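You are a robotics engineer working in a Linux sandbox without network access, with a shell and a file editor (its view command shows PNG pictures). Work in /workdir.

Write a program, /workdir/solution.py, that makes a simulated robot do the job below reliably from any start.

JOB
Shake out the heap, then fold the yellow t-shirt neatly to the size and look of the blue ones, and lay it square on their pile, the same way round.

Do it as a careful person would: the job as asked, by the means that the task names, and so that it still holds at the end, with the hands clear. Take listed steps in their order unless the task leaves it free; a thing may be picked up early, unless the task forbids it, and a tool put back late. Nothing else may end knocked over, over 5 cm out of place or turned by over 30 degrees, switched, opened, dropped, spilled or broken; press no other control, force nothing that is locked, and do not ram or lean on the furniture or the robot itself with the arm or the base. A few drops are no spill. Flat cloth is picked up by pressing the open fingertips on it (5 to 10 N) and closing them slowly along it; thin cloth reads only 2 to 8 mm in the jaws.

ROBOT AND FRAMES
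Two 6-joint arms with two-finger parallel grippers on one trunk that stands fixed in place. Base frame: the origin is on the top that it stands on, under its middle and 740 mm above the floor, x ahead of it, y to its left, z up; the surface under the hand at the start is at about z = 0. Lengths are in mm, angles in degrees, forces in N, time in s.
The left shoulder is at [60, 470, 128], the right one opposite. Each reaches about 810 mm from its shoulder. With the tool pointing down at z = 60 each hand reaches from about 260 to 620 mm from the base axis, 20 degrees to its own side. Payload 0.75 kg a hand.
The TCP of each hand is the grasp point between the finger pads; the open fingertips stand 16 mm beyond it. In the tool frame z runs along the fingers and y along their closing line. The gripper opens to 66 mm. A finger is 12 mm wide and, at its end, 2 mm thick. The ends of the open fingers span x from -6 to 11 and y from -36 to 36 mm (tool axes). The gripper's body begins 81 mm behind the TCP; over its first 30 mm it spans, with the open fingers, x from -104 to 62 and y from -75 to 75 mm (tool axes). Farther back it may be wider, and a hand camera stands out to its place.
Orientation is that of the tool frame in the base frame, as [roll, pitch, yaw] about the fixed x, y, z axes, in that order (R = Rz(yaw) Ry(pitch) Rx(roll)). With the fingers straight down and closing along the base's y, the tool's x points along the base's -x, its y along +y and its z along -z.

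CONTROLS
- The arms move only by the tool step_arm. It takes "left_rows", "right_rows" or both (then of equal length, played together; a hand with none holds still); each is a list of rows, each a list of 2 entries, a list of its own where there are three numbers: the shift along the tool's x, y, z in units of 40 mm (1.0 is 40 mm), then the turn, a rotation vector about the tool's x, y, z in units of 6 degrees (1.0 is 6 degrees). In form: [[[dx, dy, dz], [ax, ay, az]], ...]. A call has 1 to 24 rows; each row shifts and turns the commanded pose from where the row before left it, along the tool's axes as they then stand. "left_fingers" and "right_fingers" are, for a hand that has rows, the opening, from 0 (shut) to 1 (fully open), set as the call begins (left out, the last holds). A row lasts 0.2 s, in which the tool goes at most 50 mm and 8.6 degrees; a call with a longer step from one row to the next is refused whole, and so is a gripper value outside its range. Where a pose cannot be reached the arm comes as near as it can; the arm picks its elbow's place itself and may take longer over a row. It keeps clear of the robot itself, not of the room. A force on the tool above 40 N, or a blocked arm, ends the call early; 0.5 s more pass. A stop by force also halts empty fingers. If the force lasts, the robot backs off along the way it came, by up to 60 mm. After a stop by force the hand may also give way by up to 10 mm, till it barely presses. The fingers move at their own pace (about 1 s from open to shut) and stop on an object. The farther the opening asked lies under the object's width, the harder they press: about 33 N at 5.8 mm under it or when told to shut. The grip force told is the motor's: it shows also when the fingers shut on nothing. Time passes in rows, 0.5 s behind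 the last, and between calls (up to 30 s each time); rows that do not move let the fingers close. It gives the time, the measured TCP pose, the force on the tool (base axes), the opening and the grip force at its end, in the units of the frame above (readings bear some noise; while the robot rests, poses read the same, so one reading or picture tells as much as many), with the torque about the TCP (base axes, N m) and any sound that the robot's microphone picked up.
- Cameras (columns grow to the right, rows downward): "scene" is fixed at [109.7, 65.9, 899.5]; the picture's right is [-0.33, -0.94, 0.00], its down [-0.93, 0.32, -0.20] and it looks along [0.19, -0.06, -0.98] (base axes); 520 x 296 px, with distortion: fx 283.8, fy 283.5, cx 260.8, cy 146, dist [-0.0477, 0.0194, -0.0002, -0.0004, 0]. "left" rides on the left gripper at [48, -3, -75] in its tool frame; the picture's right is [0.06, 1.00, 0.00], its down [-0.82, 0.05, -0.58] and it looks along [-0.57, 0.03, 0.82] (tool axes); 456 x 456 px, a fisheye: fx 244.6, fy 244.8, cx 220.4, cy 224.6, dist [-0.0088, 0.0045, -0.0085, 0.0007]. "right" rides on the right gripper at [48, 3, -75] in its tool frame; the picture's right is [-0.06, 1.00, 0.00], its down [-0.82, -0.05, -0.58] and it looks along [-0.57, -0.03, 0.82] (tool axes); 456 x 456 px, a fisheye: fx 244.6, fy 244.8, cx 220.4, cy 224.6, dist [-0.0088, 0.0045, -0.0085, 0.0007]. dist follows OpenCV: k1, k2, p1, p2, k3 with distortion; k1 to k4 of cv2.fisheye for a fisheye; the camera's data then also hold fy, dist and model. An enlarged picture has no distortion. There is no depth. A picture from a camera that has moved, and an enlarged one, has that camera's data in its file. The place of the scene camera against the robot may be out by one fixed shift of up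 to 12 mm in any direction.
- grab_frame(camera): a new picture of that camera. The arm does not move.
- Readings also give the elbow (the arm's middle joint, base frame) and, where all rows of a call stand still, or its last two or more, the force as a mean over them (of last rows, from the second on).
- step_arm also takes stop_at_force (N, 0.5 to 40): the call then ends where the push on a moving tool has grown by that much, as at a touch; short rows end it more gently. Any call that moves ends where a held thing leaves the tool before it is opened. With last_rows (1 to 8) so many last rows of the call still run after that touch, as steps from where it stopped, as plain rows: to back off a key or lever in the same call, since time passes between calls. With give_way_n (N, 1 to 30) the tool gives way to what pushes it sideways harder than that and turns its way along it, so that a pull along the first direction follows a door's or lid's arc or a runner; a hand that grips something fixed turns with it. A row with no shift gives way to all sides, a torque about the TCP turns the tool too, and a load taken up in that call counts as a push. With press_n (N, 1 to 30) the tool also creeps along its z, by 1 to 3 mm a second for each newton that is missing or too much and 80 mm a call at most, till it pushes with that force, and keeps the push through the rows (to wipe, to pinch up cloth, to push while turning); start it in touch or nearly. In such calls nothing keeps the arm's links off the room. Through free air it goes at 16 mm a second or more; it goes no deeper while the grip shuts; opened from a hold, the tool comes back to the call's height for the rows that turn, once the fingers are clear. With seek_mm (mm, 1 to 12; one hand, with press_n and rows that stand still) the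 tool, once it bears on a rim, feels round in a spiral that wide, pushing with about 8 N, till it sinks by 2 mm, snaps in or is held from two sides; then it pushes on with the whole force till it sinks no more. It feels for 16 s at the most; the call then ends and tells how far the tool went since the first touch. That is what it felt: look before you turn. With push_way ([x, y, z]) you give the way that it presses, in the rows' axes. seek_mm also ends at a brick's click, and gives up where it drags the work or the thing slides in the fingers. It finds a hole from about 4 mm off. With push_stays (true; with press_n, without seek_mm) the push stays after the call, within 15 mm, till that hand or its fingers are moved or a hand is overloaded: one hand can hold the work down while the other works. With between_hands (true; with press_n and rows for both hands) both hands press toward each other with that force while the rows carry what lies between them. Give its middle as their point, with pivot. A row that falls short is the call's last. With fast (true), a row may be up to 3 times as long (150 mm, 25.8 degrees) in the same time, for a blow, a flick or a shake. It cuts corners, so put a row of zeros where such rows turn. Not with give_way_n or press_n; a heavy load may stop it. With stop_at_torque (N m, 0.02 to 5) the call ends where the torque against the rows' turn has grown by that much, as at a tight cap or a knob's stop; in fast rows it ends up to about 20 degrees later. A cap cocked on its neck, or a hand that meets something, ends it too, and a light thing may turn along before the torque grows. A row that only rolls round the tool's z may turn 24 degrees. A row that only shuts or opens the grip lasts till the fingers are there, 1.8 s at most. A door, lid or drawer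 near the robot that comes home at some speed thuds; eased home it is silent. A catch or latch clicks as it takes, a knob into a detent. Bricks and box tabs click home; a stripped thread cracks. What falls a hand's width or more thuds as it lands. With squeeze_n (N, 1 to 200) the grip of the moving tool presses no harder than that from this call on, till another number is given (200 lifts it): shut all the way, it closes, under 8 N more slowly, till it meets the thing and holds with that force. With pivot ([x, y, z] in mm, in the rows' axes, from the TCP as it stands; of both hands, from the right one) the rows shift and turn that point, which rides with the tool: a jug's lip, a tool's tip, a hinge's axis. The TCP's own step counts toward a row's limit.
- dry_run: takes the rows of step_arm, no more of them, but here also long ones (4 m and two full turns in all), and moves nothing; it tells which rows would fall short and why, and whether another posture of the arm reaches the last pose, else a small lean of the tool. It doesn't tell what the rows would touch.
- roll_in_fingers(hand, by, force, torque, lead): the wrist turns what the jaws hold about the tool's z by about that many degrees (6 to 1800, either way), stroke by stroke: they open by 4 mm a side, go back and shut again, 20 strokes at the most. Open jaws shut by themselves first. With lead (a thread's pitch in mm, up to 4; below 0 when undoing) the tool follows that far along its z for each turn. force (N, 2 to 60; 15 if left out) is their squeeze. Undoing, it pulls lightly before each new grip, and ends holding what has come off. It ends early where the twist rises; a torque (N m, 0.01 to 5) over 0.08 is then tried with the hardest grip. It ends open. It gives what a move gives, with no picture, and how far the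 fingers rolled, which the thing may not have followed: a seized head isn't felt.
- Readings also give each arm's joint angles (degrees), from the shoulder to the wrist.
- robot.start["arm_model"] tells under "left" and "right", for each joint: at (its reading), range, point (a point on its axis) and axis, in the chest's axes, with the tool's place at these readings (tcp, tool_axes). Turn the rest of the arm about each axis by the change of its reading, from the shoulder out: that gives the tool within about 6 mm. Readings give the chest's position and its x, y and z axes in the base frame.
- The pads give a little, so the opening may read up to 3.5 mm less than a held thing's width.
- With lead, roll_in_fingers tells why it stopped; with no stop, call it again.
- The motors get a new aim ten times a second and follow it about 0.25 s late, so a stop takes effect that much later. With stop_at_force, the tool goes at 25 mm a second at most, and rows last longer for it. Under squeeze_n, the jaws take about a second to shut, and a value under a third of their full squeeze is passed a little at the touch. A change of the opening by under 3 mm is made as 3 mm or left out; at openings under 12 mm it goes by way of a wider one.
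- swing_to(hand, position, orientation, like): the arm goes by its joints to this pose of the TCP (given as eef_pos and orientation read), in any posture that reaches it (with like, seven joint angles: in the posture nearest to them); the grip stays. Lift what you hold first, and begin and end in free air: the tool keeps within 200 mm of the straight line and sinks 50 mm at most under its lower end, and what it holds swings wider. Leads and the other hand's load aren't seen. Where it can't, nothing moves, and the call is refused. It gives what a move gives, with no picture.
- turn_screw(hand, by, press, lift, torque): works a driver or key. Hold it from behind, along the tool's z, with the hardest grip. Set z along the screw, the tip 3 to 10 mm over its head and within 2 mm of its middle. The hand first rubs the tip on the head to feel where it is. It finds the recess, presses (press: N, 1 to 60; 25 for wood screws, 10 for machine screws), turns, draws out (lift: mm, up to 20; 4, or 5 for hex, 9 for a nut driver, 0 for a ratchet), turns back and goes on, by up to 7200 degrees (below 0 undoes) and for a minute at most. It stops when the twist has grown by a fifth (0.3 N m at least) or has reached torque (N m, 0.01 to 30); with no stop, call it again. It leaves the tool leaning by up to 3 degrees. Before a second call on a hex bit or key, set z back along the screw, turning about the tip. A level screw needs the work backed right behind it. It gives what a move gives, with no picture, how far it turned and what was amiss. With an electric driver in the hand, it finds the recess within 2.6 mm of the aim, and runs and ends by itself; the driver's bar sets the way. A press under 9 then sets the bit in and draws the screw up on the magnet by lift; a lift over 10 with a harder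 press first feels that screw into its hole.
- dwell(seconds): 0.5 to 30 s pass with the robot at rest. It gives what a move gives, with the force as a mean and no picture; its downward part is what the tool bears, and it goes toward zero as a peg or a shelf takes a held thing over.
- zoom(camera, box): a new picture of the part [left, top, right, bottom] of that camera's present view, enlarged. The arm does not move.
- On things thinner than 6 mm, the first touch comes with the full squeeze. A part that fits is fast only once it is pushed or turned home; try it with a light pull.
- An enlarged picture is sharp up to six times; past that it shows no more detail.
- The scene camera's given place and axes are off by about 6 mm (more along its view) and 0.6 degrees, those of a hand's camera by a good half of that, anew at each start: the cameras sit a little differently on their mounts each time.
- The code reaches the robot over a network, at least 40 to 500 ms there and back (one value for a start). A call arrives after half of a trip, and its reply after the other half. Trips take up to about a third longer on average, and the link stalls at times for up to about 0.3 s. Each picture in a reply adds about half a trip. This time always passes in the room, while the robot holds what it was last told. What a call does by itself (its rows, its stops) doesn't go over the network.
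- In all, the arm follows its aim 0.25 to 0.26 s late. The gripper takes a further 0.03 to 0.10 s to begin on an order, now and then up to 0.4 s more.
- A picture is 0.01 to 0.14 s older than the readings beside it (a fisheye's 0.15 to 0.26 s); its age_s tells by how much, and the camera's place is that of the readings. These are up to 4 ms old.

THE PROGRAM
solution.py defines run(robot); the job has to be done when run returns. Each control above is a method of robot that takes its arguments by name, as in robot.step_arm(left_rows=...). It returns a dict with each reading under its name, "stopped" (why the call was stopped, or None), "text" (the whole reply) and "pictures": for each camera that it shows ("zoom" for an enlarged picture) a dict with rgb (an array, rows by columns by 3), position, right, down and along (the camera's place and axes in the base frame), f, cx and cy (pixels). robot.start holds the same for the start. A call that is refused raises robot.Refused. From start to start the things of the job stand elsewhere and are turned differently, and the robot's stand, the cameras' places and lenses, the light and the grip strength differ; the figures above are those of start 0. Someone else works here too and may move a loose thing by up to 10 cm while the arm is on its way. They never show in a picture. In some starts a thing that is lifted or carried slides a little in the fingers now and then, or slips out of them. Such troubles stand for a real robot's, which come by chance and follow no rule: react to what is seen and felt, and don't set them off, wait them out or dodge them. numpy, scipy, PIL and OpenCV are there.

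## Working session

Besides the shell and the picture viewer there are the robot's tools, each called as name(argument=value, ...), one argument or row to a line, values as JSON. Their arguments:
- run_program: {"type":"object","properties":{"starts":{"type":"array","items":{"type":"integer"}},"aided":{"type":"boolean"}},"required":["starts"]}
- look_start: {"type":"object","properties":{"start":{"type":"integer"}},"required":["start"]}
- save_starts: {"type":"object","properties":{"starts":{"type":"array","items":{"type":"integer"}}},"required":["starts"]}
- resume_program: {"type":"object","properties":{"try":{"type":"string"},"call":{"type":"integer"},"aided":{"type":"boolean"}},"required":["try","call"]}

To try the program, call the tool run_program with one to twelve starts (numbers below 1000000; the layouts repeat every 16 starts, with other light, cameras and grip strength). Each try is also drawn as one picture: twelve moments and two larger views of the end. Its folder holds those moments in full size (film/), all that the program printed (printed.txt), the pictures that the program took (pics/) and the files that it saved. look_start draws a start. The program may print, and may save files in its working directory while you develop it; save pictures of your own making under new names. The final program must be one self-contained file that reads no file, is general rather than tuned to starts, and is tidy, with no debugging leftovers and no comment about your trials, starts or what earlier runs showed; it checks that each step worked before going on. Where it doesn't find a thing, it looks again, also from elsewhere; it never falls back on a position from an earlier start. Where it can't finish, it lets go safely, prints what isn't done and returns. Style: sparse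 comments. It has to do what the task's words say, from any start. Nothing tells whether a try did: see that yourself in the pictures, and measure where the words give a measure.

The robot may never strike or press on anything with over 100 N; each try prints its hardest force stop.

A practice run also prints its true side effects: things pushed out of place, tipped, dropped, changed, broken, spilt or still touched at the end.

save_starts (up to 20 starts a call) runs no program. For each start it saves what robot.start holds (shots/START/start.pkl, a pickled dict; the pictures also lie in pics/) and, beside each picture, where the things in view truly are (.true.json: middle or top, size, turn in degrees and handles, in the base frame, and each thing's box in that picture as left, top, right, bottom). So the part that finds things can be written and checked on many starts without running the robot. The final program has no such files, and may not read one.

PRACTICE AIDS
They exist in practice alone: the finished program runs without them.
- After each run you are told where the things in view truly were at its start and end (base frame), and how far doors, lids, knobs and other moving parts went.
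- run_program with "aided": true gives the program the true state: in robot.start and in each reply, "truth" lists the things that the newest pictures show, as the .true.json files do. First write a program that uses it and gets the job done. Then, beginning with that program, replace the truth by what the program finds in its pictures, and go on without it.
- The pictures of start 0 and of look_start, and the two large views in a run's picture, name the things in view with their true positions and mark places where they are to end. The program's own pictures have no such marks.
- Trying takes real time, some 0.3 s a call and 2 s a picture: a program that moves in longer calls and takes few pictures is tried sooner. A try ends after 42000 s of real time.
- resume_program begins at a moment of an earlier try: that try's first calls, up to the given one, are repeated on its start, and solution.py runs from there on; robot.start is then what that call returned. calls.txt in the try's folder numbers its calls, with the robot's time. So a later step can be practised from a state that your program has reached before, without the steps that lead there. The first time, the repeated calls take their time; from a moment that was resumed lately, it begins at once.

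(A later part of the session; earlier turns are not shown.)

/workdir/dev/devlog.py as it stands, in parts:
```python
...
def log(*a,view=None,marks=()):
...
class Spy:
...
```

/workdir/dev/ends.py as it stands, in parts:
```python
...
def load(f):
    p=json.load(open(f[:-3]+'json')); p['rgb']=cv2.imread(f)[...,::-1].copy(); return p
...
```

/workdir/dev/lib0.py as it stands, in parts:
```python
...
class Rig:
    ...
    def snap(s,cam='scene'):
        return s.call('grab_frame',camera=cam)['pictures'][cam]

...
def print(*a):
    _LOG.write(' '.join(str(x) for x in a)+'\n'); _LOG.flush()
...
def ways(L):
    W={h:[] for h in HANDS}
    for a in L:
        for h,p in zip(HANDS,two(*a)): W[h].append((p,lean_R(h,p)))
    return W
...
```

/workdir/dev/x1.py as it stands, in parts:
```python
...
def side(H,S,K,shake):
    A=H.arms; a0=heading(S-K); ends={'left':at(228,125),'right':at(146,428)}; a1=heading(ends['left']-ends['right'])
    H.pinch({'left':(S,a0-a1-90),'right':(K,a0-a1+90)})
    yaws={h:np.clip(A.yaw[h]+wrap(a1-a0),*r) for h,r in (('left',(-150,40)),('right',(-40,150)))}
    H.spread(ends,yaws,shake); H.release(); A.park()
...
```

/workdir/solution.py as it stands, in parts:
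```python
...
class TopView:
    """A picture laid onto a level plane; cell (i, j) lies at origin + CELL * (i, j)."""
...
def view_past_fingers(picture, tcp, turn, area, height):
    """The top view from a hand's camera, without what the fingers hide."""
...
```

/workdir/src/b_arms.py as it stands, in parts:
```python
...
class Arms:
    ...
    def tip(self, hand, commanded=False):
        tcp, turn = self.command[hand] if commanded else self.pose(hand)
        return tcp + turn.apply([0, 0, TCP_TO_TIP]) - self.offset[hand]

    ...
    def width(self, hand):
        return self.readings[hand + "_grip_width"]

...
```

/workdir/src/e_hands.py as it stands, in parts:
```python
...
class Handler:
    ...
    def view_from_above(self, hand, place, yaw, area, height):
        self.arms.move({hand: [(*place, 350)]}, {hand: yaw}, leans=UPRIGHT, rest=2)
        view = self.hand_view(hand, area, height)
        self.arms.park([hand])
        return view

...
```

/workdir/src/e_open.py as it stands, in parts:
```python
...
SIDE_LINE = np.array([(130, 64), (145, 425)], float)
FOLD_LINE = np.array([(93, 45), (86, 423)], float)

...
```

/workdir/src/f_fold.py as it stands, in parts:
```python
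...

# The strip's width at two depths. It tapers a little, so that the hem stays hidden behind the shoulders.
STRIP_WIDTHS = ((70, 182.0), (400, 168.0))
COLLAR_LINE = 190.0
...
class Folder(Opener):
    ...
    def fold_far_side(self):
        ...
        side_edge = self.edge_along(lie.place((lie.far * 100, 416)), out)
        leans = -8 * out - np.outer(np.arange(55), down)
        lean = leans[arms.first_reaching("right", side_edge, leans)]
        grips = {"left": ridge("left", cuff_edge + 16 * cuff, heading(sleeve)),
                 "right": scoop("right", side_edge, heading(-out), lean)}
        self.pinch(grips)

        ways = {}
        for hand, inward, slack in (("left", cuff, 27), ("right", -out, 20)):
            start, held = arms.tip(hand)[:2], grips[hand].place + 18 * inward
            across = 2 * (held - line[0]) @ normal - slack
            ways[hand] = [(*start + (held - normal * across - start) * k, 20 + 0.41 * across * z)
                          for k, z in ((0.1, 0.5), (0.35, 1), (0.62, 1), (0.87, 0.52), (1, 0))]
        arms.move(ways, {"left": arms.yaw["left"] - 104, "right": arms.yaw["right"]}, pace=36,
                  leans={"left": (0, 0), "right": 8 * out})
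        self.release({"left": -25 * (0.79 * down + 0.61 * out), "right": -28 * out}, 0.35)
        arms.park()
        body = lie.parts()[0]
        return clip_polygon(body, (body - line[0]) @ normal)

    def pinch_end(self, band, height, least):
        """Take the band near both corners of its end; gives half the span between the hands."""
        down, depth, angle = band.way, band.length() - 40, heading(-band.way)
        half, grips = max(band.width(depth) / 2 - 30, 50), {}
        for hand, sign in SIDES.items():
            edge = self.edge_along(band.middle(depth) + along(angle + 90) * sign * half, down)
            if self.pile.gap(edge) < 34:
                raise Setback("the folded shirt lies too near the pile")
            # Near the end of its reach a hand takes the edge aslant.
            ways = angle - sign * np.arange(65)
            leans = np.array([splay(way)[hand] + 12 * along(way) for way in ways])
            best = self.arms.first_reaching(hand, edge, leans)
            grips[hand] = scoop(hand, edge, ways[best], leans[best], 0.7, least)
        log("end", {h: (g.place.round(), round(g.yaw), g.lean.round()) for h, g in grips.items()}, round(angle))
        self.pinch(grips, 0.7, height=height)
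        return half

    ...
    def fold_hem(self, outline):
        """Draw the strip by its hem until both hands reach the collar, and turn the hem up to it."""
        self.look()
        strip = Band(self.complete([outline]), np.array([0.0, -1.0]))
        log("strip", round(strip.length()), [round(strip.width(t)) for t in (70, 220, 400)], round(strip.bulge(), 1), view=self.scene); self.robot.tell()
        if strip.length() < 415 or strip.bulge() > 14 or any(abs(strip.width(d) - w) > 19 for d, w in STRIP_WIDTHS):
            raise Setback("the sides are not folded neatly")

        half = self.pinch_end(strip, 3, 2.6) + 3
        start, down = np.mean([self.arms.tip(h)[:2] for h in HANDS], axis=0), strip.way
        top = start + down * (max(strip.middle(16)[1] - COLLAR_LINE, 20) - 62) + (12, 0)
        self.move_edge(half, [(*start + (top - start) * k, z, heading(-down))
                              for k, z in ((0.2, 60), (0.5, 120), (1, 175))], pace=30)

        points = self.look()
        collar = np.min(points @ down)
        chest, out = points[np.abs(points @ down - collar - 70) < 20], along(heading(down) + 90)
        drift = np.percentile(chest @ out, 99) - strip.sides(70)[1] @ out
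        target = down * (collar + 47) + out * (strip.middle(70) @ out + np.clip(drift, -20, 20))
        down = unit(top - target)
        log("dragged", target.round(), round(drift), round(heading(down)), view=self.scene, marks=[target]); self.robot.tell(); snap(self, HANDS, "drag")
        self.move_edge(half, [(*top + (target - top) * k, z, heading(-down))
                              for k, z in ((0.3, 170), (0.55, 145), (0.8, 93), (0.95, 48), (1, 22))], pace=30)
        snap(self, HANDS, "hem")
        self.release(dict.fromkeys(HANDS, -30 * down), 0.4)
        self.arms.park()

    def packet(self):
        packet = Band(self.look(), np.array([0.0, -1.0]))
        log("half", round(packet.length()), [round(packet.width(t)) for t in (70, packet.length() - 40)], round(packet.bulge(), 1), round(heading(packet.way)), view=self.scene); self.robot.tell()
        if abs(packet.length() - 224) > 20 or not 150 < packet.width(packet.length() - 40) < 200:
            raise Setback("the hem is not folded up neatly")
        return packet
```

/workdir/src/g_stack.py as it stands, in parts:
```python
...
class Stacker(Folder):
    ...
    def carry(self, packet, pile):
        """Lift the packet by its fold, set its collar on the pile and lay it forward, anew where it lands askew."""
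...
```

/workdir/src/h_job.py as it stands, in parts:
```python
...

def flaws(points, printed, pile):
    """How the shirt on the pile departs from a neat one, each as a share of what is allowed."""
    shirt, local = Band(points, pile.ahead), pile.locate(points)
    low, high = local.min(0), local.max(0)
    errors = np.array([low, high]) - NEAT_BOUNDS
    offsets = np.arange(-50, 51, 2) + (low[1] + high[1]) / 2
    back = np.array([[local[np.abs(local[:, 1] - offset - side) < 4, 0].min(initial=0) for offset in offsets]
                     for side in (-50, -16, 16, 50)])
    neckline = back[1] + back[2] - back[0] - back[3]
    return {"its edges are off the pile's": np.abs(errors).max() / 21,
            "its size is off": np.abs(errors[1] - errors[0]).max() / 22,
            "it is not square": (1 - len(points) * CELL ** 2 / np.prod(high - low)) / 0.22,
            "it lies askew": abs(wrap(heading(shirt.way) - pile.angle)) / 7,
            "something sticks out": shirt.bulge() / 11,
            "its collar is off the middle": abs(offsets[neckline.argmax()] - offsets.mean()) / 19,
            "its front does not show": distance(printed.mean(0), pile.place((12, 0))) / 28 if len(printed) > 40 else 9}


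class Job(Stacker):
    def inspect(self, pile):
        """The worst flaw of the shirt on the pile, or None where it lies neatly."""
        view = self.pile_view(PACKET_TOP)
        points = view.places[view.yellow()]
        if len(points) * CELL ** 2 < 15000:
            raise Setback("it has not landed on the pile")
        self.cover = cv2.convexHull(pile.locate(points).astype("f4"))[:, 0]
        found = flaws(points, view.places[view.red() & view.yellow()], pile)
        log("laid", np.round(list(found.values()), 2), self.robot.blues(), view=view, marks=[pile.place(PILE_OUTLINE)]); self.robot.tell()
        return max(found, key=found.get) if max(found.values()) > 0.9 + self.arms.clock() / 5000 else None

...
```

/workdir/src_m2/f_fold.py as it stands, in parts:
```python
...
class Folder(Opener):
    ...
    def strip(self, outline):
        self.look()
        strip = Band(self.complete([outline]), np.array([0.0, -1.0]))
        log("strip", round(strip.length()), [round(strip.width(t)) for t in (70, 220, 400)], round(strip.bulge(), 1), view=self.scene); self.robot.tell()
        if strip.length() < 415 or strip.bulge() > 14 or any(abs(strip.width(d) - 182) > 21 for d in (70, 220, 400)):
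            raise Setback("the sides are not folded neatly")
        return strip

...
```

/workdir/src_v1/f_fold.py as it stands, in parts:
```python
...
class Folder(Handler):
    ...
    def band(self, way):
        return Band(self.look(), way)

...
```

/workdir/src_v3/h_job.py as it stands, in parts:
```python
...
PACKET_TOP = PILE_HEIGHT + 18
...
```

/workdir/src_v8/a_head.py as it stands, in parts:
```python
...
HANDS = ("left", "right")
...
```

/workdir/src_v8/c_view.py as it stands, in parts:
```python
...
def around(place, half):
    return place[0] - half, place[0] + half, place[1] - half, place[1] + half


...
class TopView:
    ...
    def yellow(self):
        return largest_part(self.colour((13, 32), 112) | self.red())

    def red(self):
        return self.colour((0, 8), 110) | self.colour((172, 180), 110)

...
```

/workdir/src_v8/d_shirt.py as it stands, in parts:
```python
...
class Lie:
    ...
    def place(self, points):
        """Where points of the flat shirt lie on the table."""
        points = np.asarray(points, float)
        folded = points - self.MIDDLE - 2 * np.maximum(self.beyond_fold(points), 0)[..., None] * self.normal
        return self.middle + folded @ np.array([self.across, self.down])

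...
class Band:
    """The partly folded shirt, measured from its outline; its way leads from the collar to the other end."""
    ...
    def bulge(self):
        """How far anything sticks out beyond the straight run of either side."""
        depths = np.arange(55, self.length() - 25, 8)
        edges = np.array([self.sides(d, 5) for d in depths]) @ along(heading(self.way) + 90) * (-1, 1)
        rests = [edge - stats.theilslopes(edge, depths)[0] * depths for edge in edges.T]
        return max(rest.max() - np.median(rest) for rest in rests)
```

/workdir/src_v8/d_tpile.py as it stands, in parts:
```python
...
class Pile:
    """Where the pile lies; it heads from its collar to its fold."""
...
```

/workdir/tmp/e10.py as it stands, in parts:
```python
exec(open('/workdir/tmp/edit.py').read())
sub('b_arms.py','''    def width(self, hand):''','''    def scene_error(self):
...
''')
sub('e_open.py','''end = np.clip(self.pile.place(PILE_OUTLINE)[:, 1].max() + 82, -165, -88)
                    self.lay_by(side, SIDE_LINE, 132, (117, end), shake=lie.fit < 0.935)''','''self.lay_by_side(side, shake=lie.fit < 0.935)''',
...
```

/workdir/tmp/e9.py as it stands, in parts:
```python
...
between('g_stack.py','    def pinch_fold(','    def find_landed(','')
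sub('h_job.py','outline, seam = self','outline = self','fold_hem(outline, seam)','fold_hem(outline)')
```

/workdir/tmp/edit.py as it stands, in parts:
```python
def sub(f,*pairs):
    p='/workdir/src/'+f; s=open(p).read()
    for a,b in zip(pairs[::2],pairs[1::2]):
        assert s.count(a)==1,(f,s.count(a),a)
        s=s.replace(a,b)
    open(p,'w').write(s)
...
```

View /workdir/tmp/m.png

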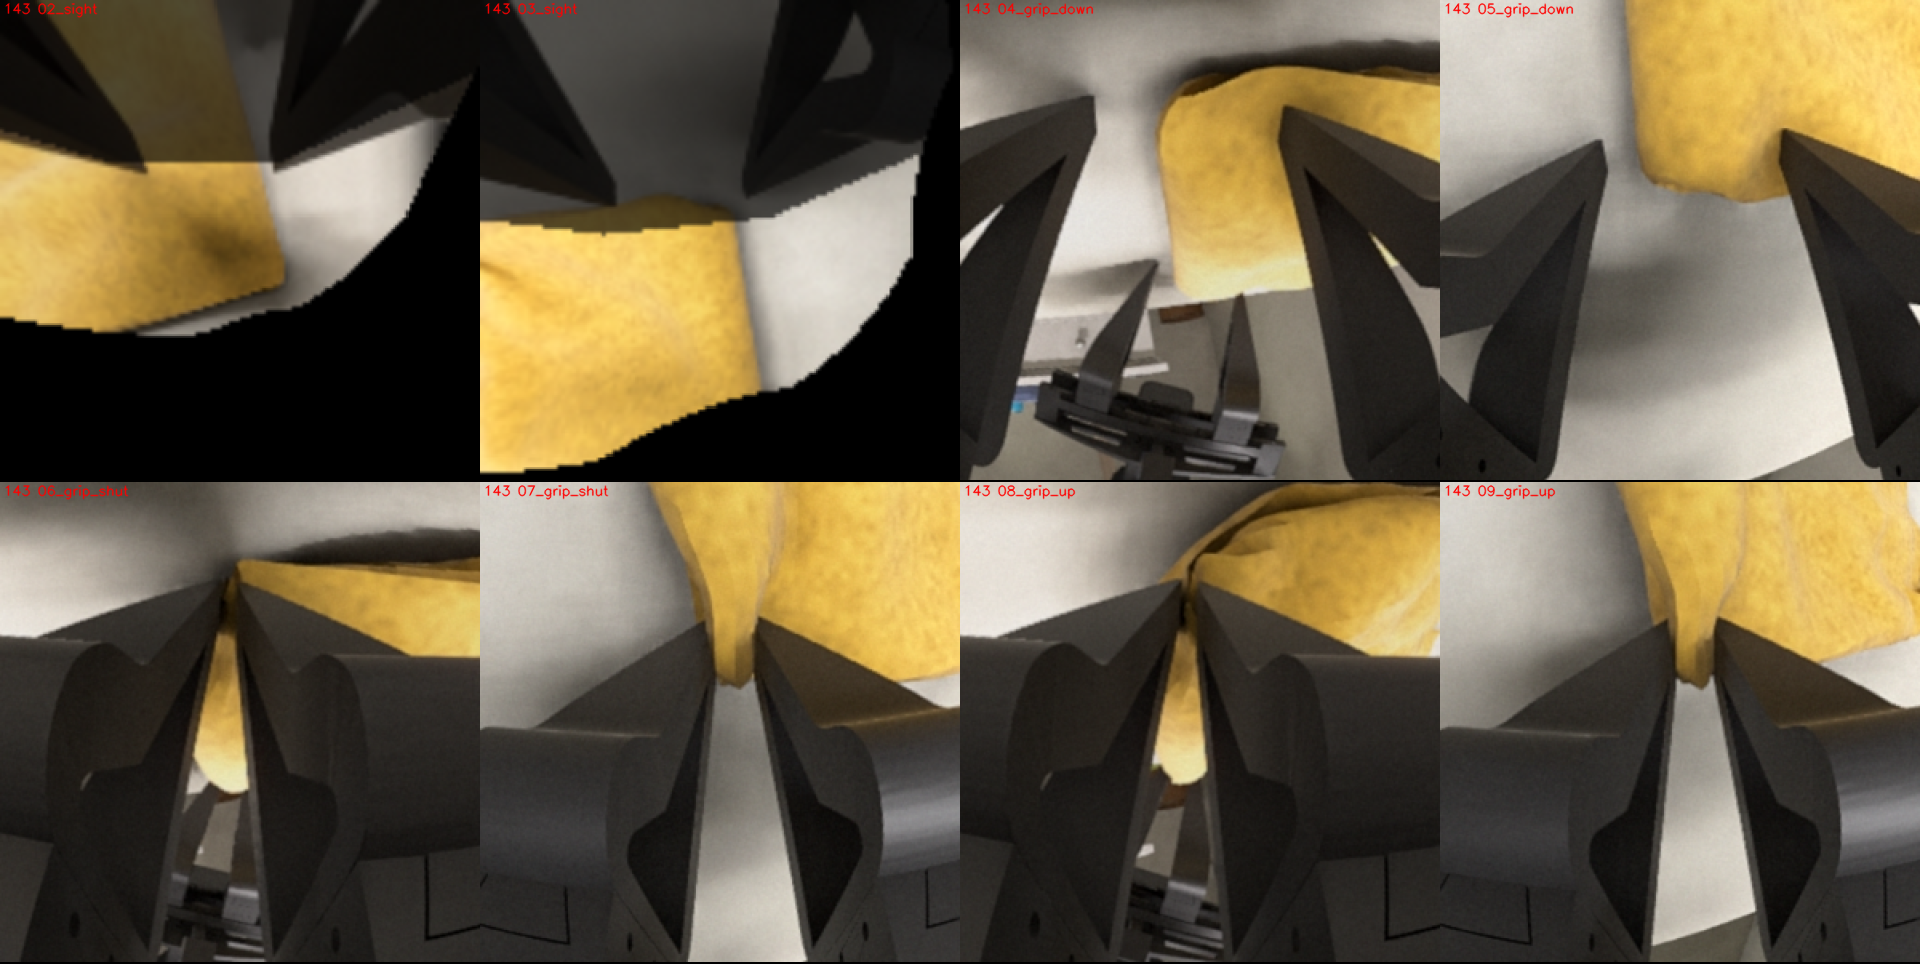

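```bash
cd /workdir && cat > tmp/e.py <<'E'
exec(open('/workdir/tmp/edit.py').read())
sub('f_fold',"half, grips = max(band.width(depth) / 2 - 30, 50), {}","half, grips = max(band.width(depth) / 2 - 40, 45), {}")
E
cat tmp/edit.py; python3 tmp/e.py; grep -n "half, grips" src/f_fold.py; bash dev/build.sh x22
```

```text
def sub(f,*pairs):
    p='/workdir/src/'+f; s=open(p).read()
    for a,b in zip(pairs[::2],pairs[1::2]):
        assert s.count(a)==1,(f,s.count(a),a)
        s=s.replace(a,b)
    open(p,'w').write(s)
def between(f,a,b,new):
    p='/workdir/src/'+f; s=open(p).read(); i=s.index(a); j=s.index(b,i) if b else len(s)
    open(p,'w').write(s[:i]+new+s[j:])
56:        half, grips = max(band.width(depth) / 2 - 30, 50), {}Traceback (most recent call last):
  File "/workdir/tmp/e.py", line 2, in <module>
    sub('f_fold',"half, grips = max(band.width(depth) / 2 - 30, 50), {}","half, grips = max(band.width(depth) / 2 - 40, 45), {}")
    ~~~^^^^^^^^^^^^^^^^^^^^^^^^^^^^^^^^^^^^^^^^^^^^^^^^^^^^^^^^^^^^^^^^^^^^^^^^^^^^^^^^^^^^^^^^^^^^^^^^^^^^^^^^^^^^^^^^^^^^^^^^^^
  File "<string>", line 2, in sub
FileNotFoundError: [Errno 2] No such file or directory: '/workdir/src/f_fold'
```

```bash
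cd /workdir && sed -i "s/'f_fold'/'f_fold.py'/" tmp/e.py && python3 tmp/e.py; grep -n "half, grips" src/f_fold.py
cat > dev/x22.py <<'E'
class T(Job):
    def touch_down(self,hands):
        Job.touch_down(self,hands); snap(self,hands,'down')
    def close(self,sweeps,opening,push):
        Job.close(self,sweeps,opening,push); snap(self,sweeps,'shut')
    def check_pile(self,pile):
        Job.check_pile(self,pile); snap(self,HANDS,'hang')
def run(robot):
    H=T(Spy(robot))
    for h,o in zip(HANDS,((-30.8,14,3.6),(-20.6,17.1,2.1))): H.arms.offset[h]=np.array(o,float)
    H.pile=Pile(248,-179,2); H.arms.yaw={"left":-30.,"right":30.}
    H.carry(H.packet(),H.pile); print(H.inspect(H.pile))
    v=H.view_from_above("right", H.pile.place((0,-60)), H.pile.angle + 90, around(H.pile.middle,220), 60); log("side",view=v)
E
bash dev/build.sh x22
```

```text
56:        half, grips = max(band.width(depth) / 2 - 40, 45), {}
```

resume_program(
  try="045_start143",
  call=99,
  aided=true,
)

```text
start 143: the program ran to its end; ended at 221 s after 37 calls; force stops 0; side effects: done tee was pushed out of place; picture: runs/047_start143/film.png
truly, at the start (base frame, mm): yellow t-shirt middle [228.0, 20.0, 35.0], its own corners (two of the hem, then the upper outer ends) [[272.0, 13.0, 1.0], [222.0, -7.0, 2.0], [112.0, 10.0, 1.0], [268.0, 78.0, 1.0]], the middle of its top edge [198.0, 21.0, 56.0], 18% lying open; folded blue t-shirt middle [254.0, -301.0, 31.0], turned 86.0 degrees; folded blue t-shirt middle [244.0, -301.0, 10.0], turned 84.0 degrees
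truly, at the end (base frame, mm): yellow t-shirt middle [245.0, -171.0, 56.0], its own corners (two of the hem, then the upper outer ends) [[150.0, -222.0, 51.0], [161.0, -120.0, 44.0], [160.0, -220.0, 58.0], [209.0, -128.0, 50.0]], the middle of its top edge [139.0, -194.0, 43.0], 27% lying open; folded blue t-shirt middle [235.0, -167.0, 31.0], turned 92.0 degrees; folded blue t-shirt middle [224.0, -170.0, 10.0], turned 90.0 degrees
None
```

```bash
cd /workdir; cat runs/047_start143/log.txt | cut -c1-260; python3 dev/vs.py 47 all "grip|laid|side" 390
```

```text
<v01> half 214 [177, 177] 1.3 -79
    truth {'own_corners': [[264, 246, 5], [215, 221, 11], [316, 179, 6], [201, 129, 20]], 'neck': [241, 232, 2], 'lies_open': 0.25, 'top_z': 41, 'corners': [[341, 51, 18], [317, 242, 3], [154, 211, 21], [186, 19, 17]]}
end {'left': (array([241.,  26.]), 11, array([24., 17.])), 'right': (array([335.,  46.]), 11, array([-29.,   7.]))} 101
  [3 t=182.0 +2] 15r  L[231  42  59] F[-1 -1  3] w46.0 g0.1 R[342  58  56] F[ -9 -11   0] w46.0 g0.0 
<v02> sight left [241.  26.] [ 2.41757561 11.92289093] 0.932 [-30.8  14.    3.6]
<v03> sight right [335.  46.] [1.99725907 0.10467191] 0.993 [-20.6  17.1   2.1]
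  [6 t=183.9 +9] 4r  L[202  25  28] F[0 2 3] w46.3 g0.0 R[322  58  28] F[-2 -4  3] w46.0 g0.1 
  [7 t=185.4 +15] 4r P L[202  23  25] F[-2 -4 12] w45.0 g0.2 R[321  60  22] F[2 0 5] w46.0 g0.8 
  [8 t=186.6 +13] 3r P L[202  23  25] F[-2  0 10] w45.5 g0.1 R[321  60  22] F[3 2 8] w46.3 g0.9 
  [11 t=188.7 +20] 5r P L[200  45  23] F[ 2 -8  6] w5.2 g20.6 R[316  83  20] F[ -7 -11   5] w8.6 g21.1 
  [14 t=191.2 +28] 8r  L[184 107 265] F[ 2  0 -4] w4.9 g20.9 R[302 132 251] F[4 9 2] w7.8 g21.1 
  [15 t=195.7 +49] 19r  L[  97 -116  272] F[ 0 10 -4] w4.4 g21.2 R[ 113 -227  274] F[2 2 2] w7.5 g20.9 
    truth {'own_corners': [[126, -229, 71], [121, -143, 74], [100, -246, 114], [113, -142, 135]], 'neck': [83, -210, 63], 'lies_open': 0.09, 'top_z': 282, 'corners': [[157, -246, 96], [146, -103, 89], [78, -117, 75], [103, -262, 80]]}
  [19 t=199.3 +46] 12r  L[ 297 -111   77] F[ 0 -1  4] w4.4 g20.8 R[ 307 -218   71] F[-5 -1  4] w7.8 g21.0 
<v10> held 0.956 [ -9. -10.  10.]
    truth {'own_corners': [[157, -238, 56], [157, -135, 45], [176, -247, 62], [198, -136, 50]], 'neck': [131, -212, 44], 'lies_open': 0.23, 'top_z': 87, 'corners': [[319, -237, 58], [303, -94, 49], [119, -105, 46], [151, -286, 42]]}
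  [21 t=201.9 +36] 9r  L[  98 -118  255] F[ 0  0 -4] w4.4 g21.3 R[ 110 -231  265] F[ 0 -1 -5] w7.5 g20.9 
  [22 t=203.6 +20] 5r  L[120 -96 262] F[  2 -14   6] w4.4 g21.0 R[ 113 -206  268] F[ 0 -3 -4] w7.5 g21.0 
    truth {'own_corners': [[101, -212, 68], [134, -110, 62], [92, -214, 86], [135, -124, 127]], 'neck': [82, -189, 57], 'lies_open': 0.09, 'top_z': 275, 'corners': [[148, -77, 105], [103, -82, 62], [97, -244, 73], [124, -256, 76]]}
  [26 t=207.2 +44] 12r  L[ 313 -113   73] F[-7 10  5] w4.4 g21.1 R[ 313 -221   74] F[0 1 4] w7.5 g21.3 
<v13> held 0.925 [-3. -1.  4.]
    truth {'own_corners': [[150, -222, 51], [162, -120, 44], [161, -220, 58], [209, -128, 51]], 'neck': [139, -194, 44], 'lies_open': 0.24, 'top_z': 88, 'corners': [[322, -241, 60], [323, -98, 46], [141, -78, 46], [149, -272, 48]]}
  [30 t=209.6 +31] 2r  L[ 321 -110   71] F[-4  9  2] w29.1 g0.0 R[ 314 -221   74] F[1 0 2] w29.6 g0.0 
  [31 t=210.8 +13] 3r  L[ 350 -108   96] F[ 5 -9 -1] w29.4 g0.2 R[ 343 -224  107] F[-1  0 -4] w29.6 g0.0 
  [32 t=212.1 +3] 3r  L[313 -24 166] F[ 5 -8  2] w29.4 g0.1 R[ 309 -310  173] F[4 2 2] w29.6 g0.0 
  [33 t=216.0 +2] 16r  L[234 504 186] F[4 0 2] w29.4 g0.1 R[ 244 -481  218] F[ 0  0 -4] w29.6 g0.0 
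<v16> laid [0.14 0.21 0.7  0.28 0.45 0.74 0.52] [([235.0, -167.0, 31.0], 2.0), ([224.0, -170.0, 10.0], 0.0)]
    truth {'own_corners': [[150, -222, 51], [161, -120, 44], [160, -220, 58], [209, -128, 50]], 'neck': [139, -194, 43], 'lies_open': 0.27, 'top_z': 78, 'corners': [[348, -235, 65], [342, -100, 47], [141, -78, 45], [148, -271, 48]]}
  [35 t=218.9 +2] 10r  R[ 225 -223  362] F[-3 -4 -6] w29.6 g0.0 
  [37 t=221.3 +1] 8r  R[ 245 -481  223] F[4 0 2] w29.6 g0.0 
<v17> side
(1176, 1950, 3)
```

View /workdir/tmp/m.png

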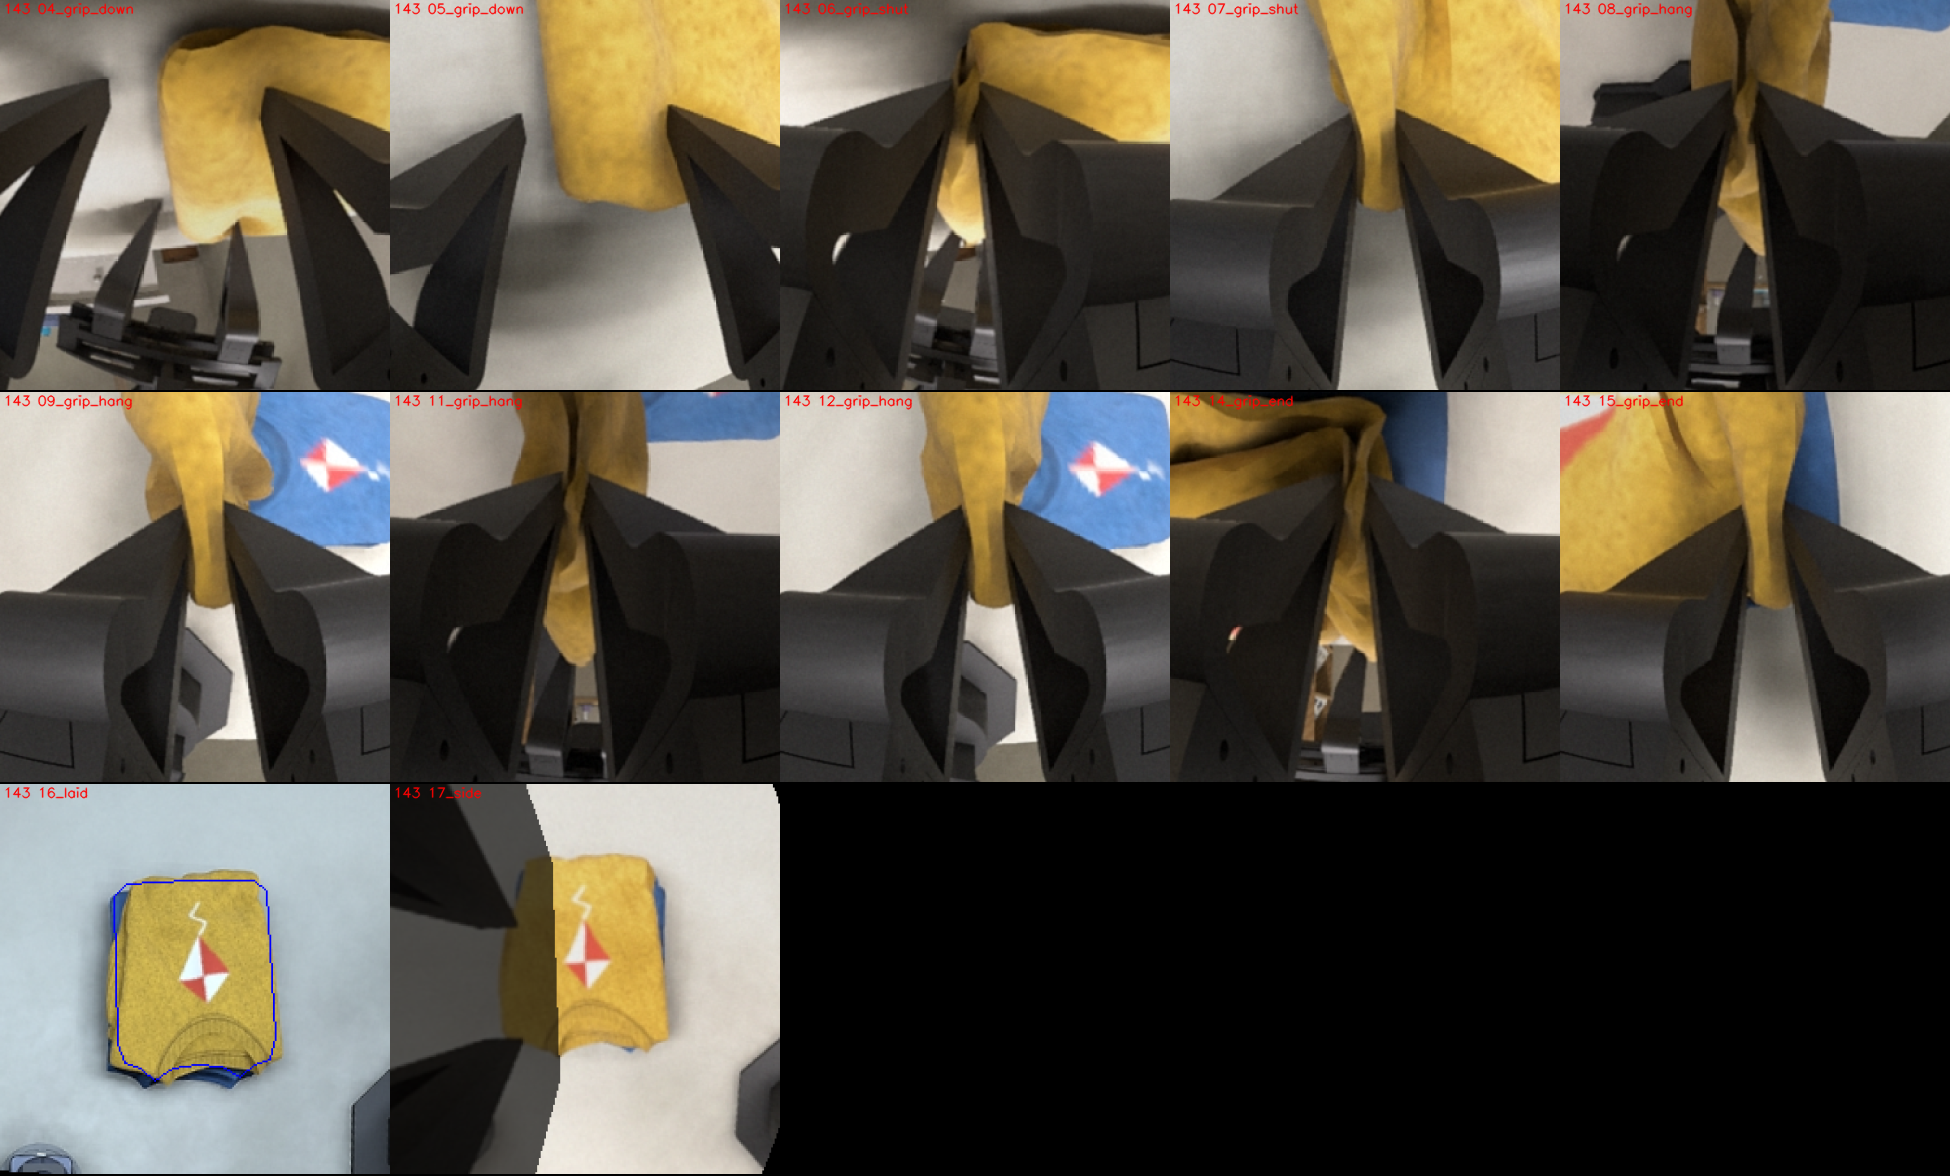

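```bash
cd /workdir && cat > tmp/e.py <<'E'
exec(open('/workdir/tmp/edit.py').read())
sub('f_fold.py',"((70, 182.0), (400, 168.0))","((70, 180.0), (400, 158.0))",
"It tapers a little, so that the hem stays hidden behind the shoulders.","It tapers a little, so that its sides meet at the hem and stay folded.",
"abs(strip.width(d) - w) > 19","abs(strip.width(d) - w) > 17",
"(collar + 47)","(collar + 42)",
'''        for hand, inward, slack in (("left", cuff, 27), ("right", -out, 20)):
            start, held = arms.tip(hand)[:2], grips[hand].place + 18 * inward
            across = 2 * (held - line[0]) @ normal - slack
            ways[hand] = [(*start + (held - normal * across - start) * k, 20 + 0.41 * across * z)
''','''        for hand, inward, slack, lower in (("left", cuff, 29, 12), ("right", -out, 20, 0)):
            start, held = arms.tip(hand)[:2], grips[hand].place + 18 * inward
            across = 2 * (held - line[0]) @ normal - slack
            ways[hand] = [(*start + (held - normal * across + lower * down - start) * k, 20 + 0.41 * across * z)
''')
sub('e_open.py',"[(93, 45), (86, 423)]","[(91, 45), (81, 423)]")
sub('h_job.py',"def flaws(points, printed, pile):","def flaws(points, printed, far_side, pile):",
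'''"something sticks out": shirt.bulge() / 11,''','''"something sticks out": max(shirt.bulge(), Band(far_side, pile.ahead).bulge()) / 11,''',
'''        found = flaws(points, view.places[view.red() & view.yellow()], pile)
''','''        side = self.view_from_above("right", pile.place((0, -50)), pile.angle + 90, around(pile.middle, 220), PACKET_TOP)
        log("side", round(Band(side.places[side.yellow()], pile.ahead).bulge(), 1), view=side)
        found = flaws(points, view.places[view.red() & view.yellow()], side.places[side.yellow()], pile)
''')
E
python3 tmp/e.py; cat dev/mock.py | head -70
```

```text
import sys,pickle,json,numpy as np,importlib.util,os,time
from scipy.spatial.transform import Rotation as Rot
src=open('/workdir/dev/lib0.py').read().split('class Rig')[0]; exec(src)
class Mock:
    class Refused(Exception): pass
    def __init__(s,n=0):
        s.start=pickle.load(open(f'/workdir/shots/{n}/start.pkl','rb')); s.r={k:v for k,v in s.start.items() if k!='pictures'}
        s.truth=json.load(open(f'/workdir/shots/{n}/pics/000_scene.true.json'))['things']; s.start['truth']=s.truth; s.r['truth']=s.truth
        s.c={h:(np.array(s.r[h+'_eef_pos'],float),Rot.from_euler('xyz',s.r[h+'_orientation'],degrees=True)) for h in HANDS}; s.t=0; s.n=0
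    def step_arm(s,**k):
        s.n+=1; assert s.n<900
        L={len(k[h+'_rows']) for h in HANDS if h+'_rows' in k}; assert len(L)==1 and 1<=min(L)<=24,L
        s.t+=0.7+0.2*min(L); m=3 if k.get('fast') else 1
        for h in HANDS:
            p,R=s.c[h]
            for i,(d,a) in enumerate(k.get(h+'_rows',[])):
                assert np.linalg.norm(d)*40<=50*m and np.linalg.norm(a)*6<=8.6*m,(d,a)
                p=p+R.apply(d)*40; R=R*Rot.from_rotvec(np.array(a)*6,degrees=True); q=joints(h,p,R.as_matrix())
                if not(170<q['D']<600 and q['q2']<68 and -100<q['q6']<122 and abs(q['q7'])<172): print('MOCK unreachable',s.n,h,i,p.round(),{a:round(b) for a,b in q.items()})
            if 'press_n' in k and h+'_rows' in k and p[2]<45: p=np.array([p[0],p[1],16.])
            s.c[h]=(p,R); s.r[h+'_eef_pos']=p.tolist(); s.r[h+'_orientation']=R.as_euler('xyz',degrees=True).tolist()
            s.r[h+'_force']=[0,0,11 if 'press_n' in k else 0]
            if h+'_fingers' in k: s.r[h+'_grip_width']=max(3.5,66*k[h+'_fingers'])
        s.r['time_s']=round(s.t,1)
        return dict(s.r,stopped=None,text='')
    def dwell(s,seconds): return dict(s.r,stopped=None,text='')
    def grab_frame(s,camera):
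        if camera=='scene' and os.environ.get('SCENE'):
            run,k=os.environ['SCENE'].split(':'); r=[r for r in pickle.load(open(run+'/rec.pkl','rb')) if r['n']==int(k)][0]; return dict(pictures={camera:r['pic']},truth=r['truth'],stopped=None)
        return dict(pictures={camera:s.start['pictures'][camera]},truth=s.truth,stopped=None)
    def zoom(s,camera,box):
        if SEQ:
            import glob
            run,st,v=(SEQ.pop(0) if len(SEQ)>1 else SEQ[0]).split(':'); R=pickle.load(open(glob.glob('/workdir/runs/%03d_start%s'%(int(run),st))[0]+'/rec.pkl','rb'))
            r=[r for r in R if r['v']==int(v)-1 and r['name']=='zoom'][-1]; return dict(pictures={'zoom':r['pic']},truth=r['truth'],stopped=None)
        return dict(pictures={'zoom':s.start['pictures'][camera]},truth=s.truth,stopped=None)
SEQ=sys.argv[2:]
if __name__=='__main__':
    n=int(sys.argv[1]) if len(sys.argv)>1 else 0
    d=f'/workdir/tmp/mock_start{n}'; os.makedirs(d,exist_ok=True); os.chdir(d); open('log.txt','w')
    sp=importlib.util.spec_from_file_location('sol','/workdir/solution.py'); M=importlib.util.module_from_spec(sp); sp.loader.exec_module(M)
    M.register=lambda *a:(np.zeros(2),1.0)
    if hasattr(M,'Stacker'):
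        T=[t for t in json.load(open(f'/workdir/shots/{n}/pics/000_scene.true.json'))['things'] if 'blue' in t['name']]; T=max(T,key=lambda t:t['centre'][2]); P=[M.Pile(*T['centre'][:2],T['yaw']-90)]
        def fp(s,covered=False): s.pile=P[0]; return P[0]
        pp=M.Stacker.push_pile
        def push(s,pile,*a): pp(s,pile,*a); P[0]=pile.pushed(*a)
        M.Stacker.find_pile=fp; M.Stacker.push_pile=push; M.Stacker.check_pile=lambda *a:0
    r=Mock(n); t=time.time(); M.run(r); print('mock done',r.n,'calls',round(r.t),'s; cpu',round(time.time()-t,1))
```

```bash
cd /workdir && cat > tmp/e.py <<'E'
exec(open('/workdir/tmp/edit.py').read())
sub('h_job.py',"def flaws(points, printed, far_side, pile):","def flaws(points, printed, pile):",
'''"something sticks out": max(shirt.bulge(), Band(far_side, pile.ahead).bulge()) / 11,''','''"something sticks out": shirt.bulge() / 11,''',
'''        side = self.view_from_above("right", pile.place((0, -50)), pile.angle + 90, around(pile.middle, 220), PACKET_TOP)
        log("side", round(Band(side.places[side.yellow()], pile.ahead).bulge(), 1), view=side)
        found = flaws(points, view.places[view.red() & view.yellow()], side.places[side.yellow()], pile)
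''','''        found = flaws(points, view.places[view.red() & view.yellow()], pile)
        side = self.view_from_above("right", pile.place((0, -50)), pile.angle + 90, around(pile.middle, 220), PACKET_TOP)
        if side.yellow().sum() > len(points) / 3:
            found["something hangs down on its right"] = Band(side.places[side.yellow()], pile.ahead).bulge() / 12
        log("side", view=side)
''')
E
python3 tmp/e.py; bash dev/build.sh x21; python3 dev/mock.py 12 37:61:7 44:112:2 44:112:6 44:112:9 44:112:12 44:112:17 30:0:22 44:112:17 30:0:20 30:0:22 30:0:20 30:0:20 30:0:22 30:0:20 30:0:28 | tail; grep -E "laid|END" tmp/mock_start12/log.txt | cut -c1-150
```

```text
Gripping again: the left hand has not got all the cloth
Gripping again: the left hand has not got all the cloth
END the shirt is not folded and stacked: it has not landed on the pile
mock done 83 calls 192 s; cpu 3.2
END the shirt is not folded and stacked: it has not landed on the pile
```

```bash
cd /workdir && python3 dev/mock.py 12 37:61:7 44:112:2 44:112:6 44:112:9 44:112:12 44:112:17 30:0:22 44:112:17 30:0:20 30:0:22 30:0:20 30:0:20 30:0:22 30:0:20 30:0:28 47:143:16 | tail -3; grep -E "laid|END|side|bare" tmp/mock_start12/log.txt | cut -c1-150; cat > tmp/t.py <<'E'
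import os,pickle,sys
os.chdir('/workdir/tmp/mock_start12'); sys.path.insert(0,'/workdir')
import solution as M, numpy as np
R=pickle.load(open('/workdir/runs/047_start143/rec.pkl','rb'))
J=M.Job.__new__(M.Job); P=M.Pile(248,-179,2)
z=[r for r in R if r['name']=='zoom'][-1]; h=R[-1]
J.pile_view=lambda ht:M.TopView(z['pic'],M.around(P.middle,220),ht)
J.view_from_above=lambda hand,pl,yaw,area,ht:M.view_past_fingers(h['pic'],np.array(h['read']['right_eef_pos']),M.Rotation.from_euler('xyz',h['read']['right_orientation'],degrees=True),area,ht)
class A:
    clock=blues=tell=lambda s:0
J.arms=J.robot=A(); print(J.inspect(P)); print(open('log.txt').read()[-90:])
E
python3 tmp/t.py
```

```text
Gripping again: the left hand has not got all the cloth
END the shirt is not folded and stacked: it has not landed on the pile
mock done 83 calls 192 s; cpu 3.1
<v21> bare [0 0] 0 0.0
<v26> bare [0 0] 0 0.0
<v31> bare [0 0] 0 0.0
END the shirt is not folded and stacked: it has not landed on the pile
None
 not landed on the pile
<v01> side
<v02> laid [0.14 0.21 0.7  0.28 0.45 0.74 0.52 0.24] 0
```

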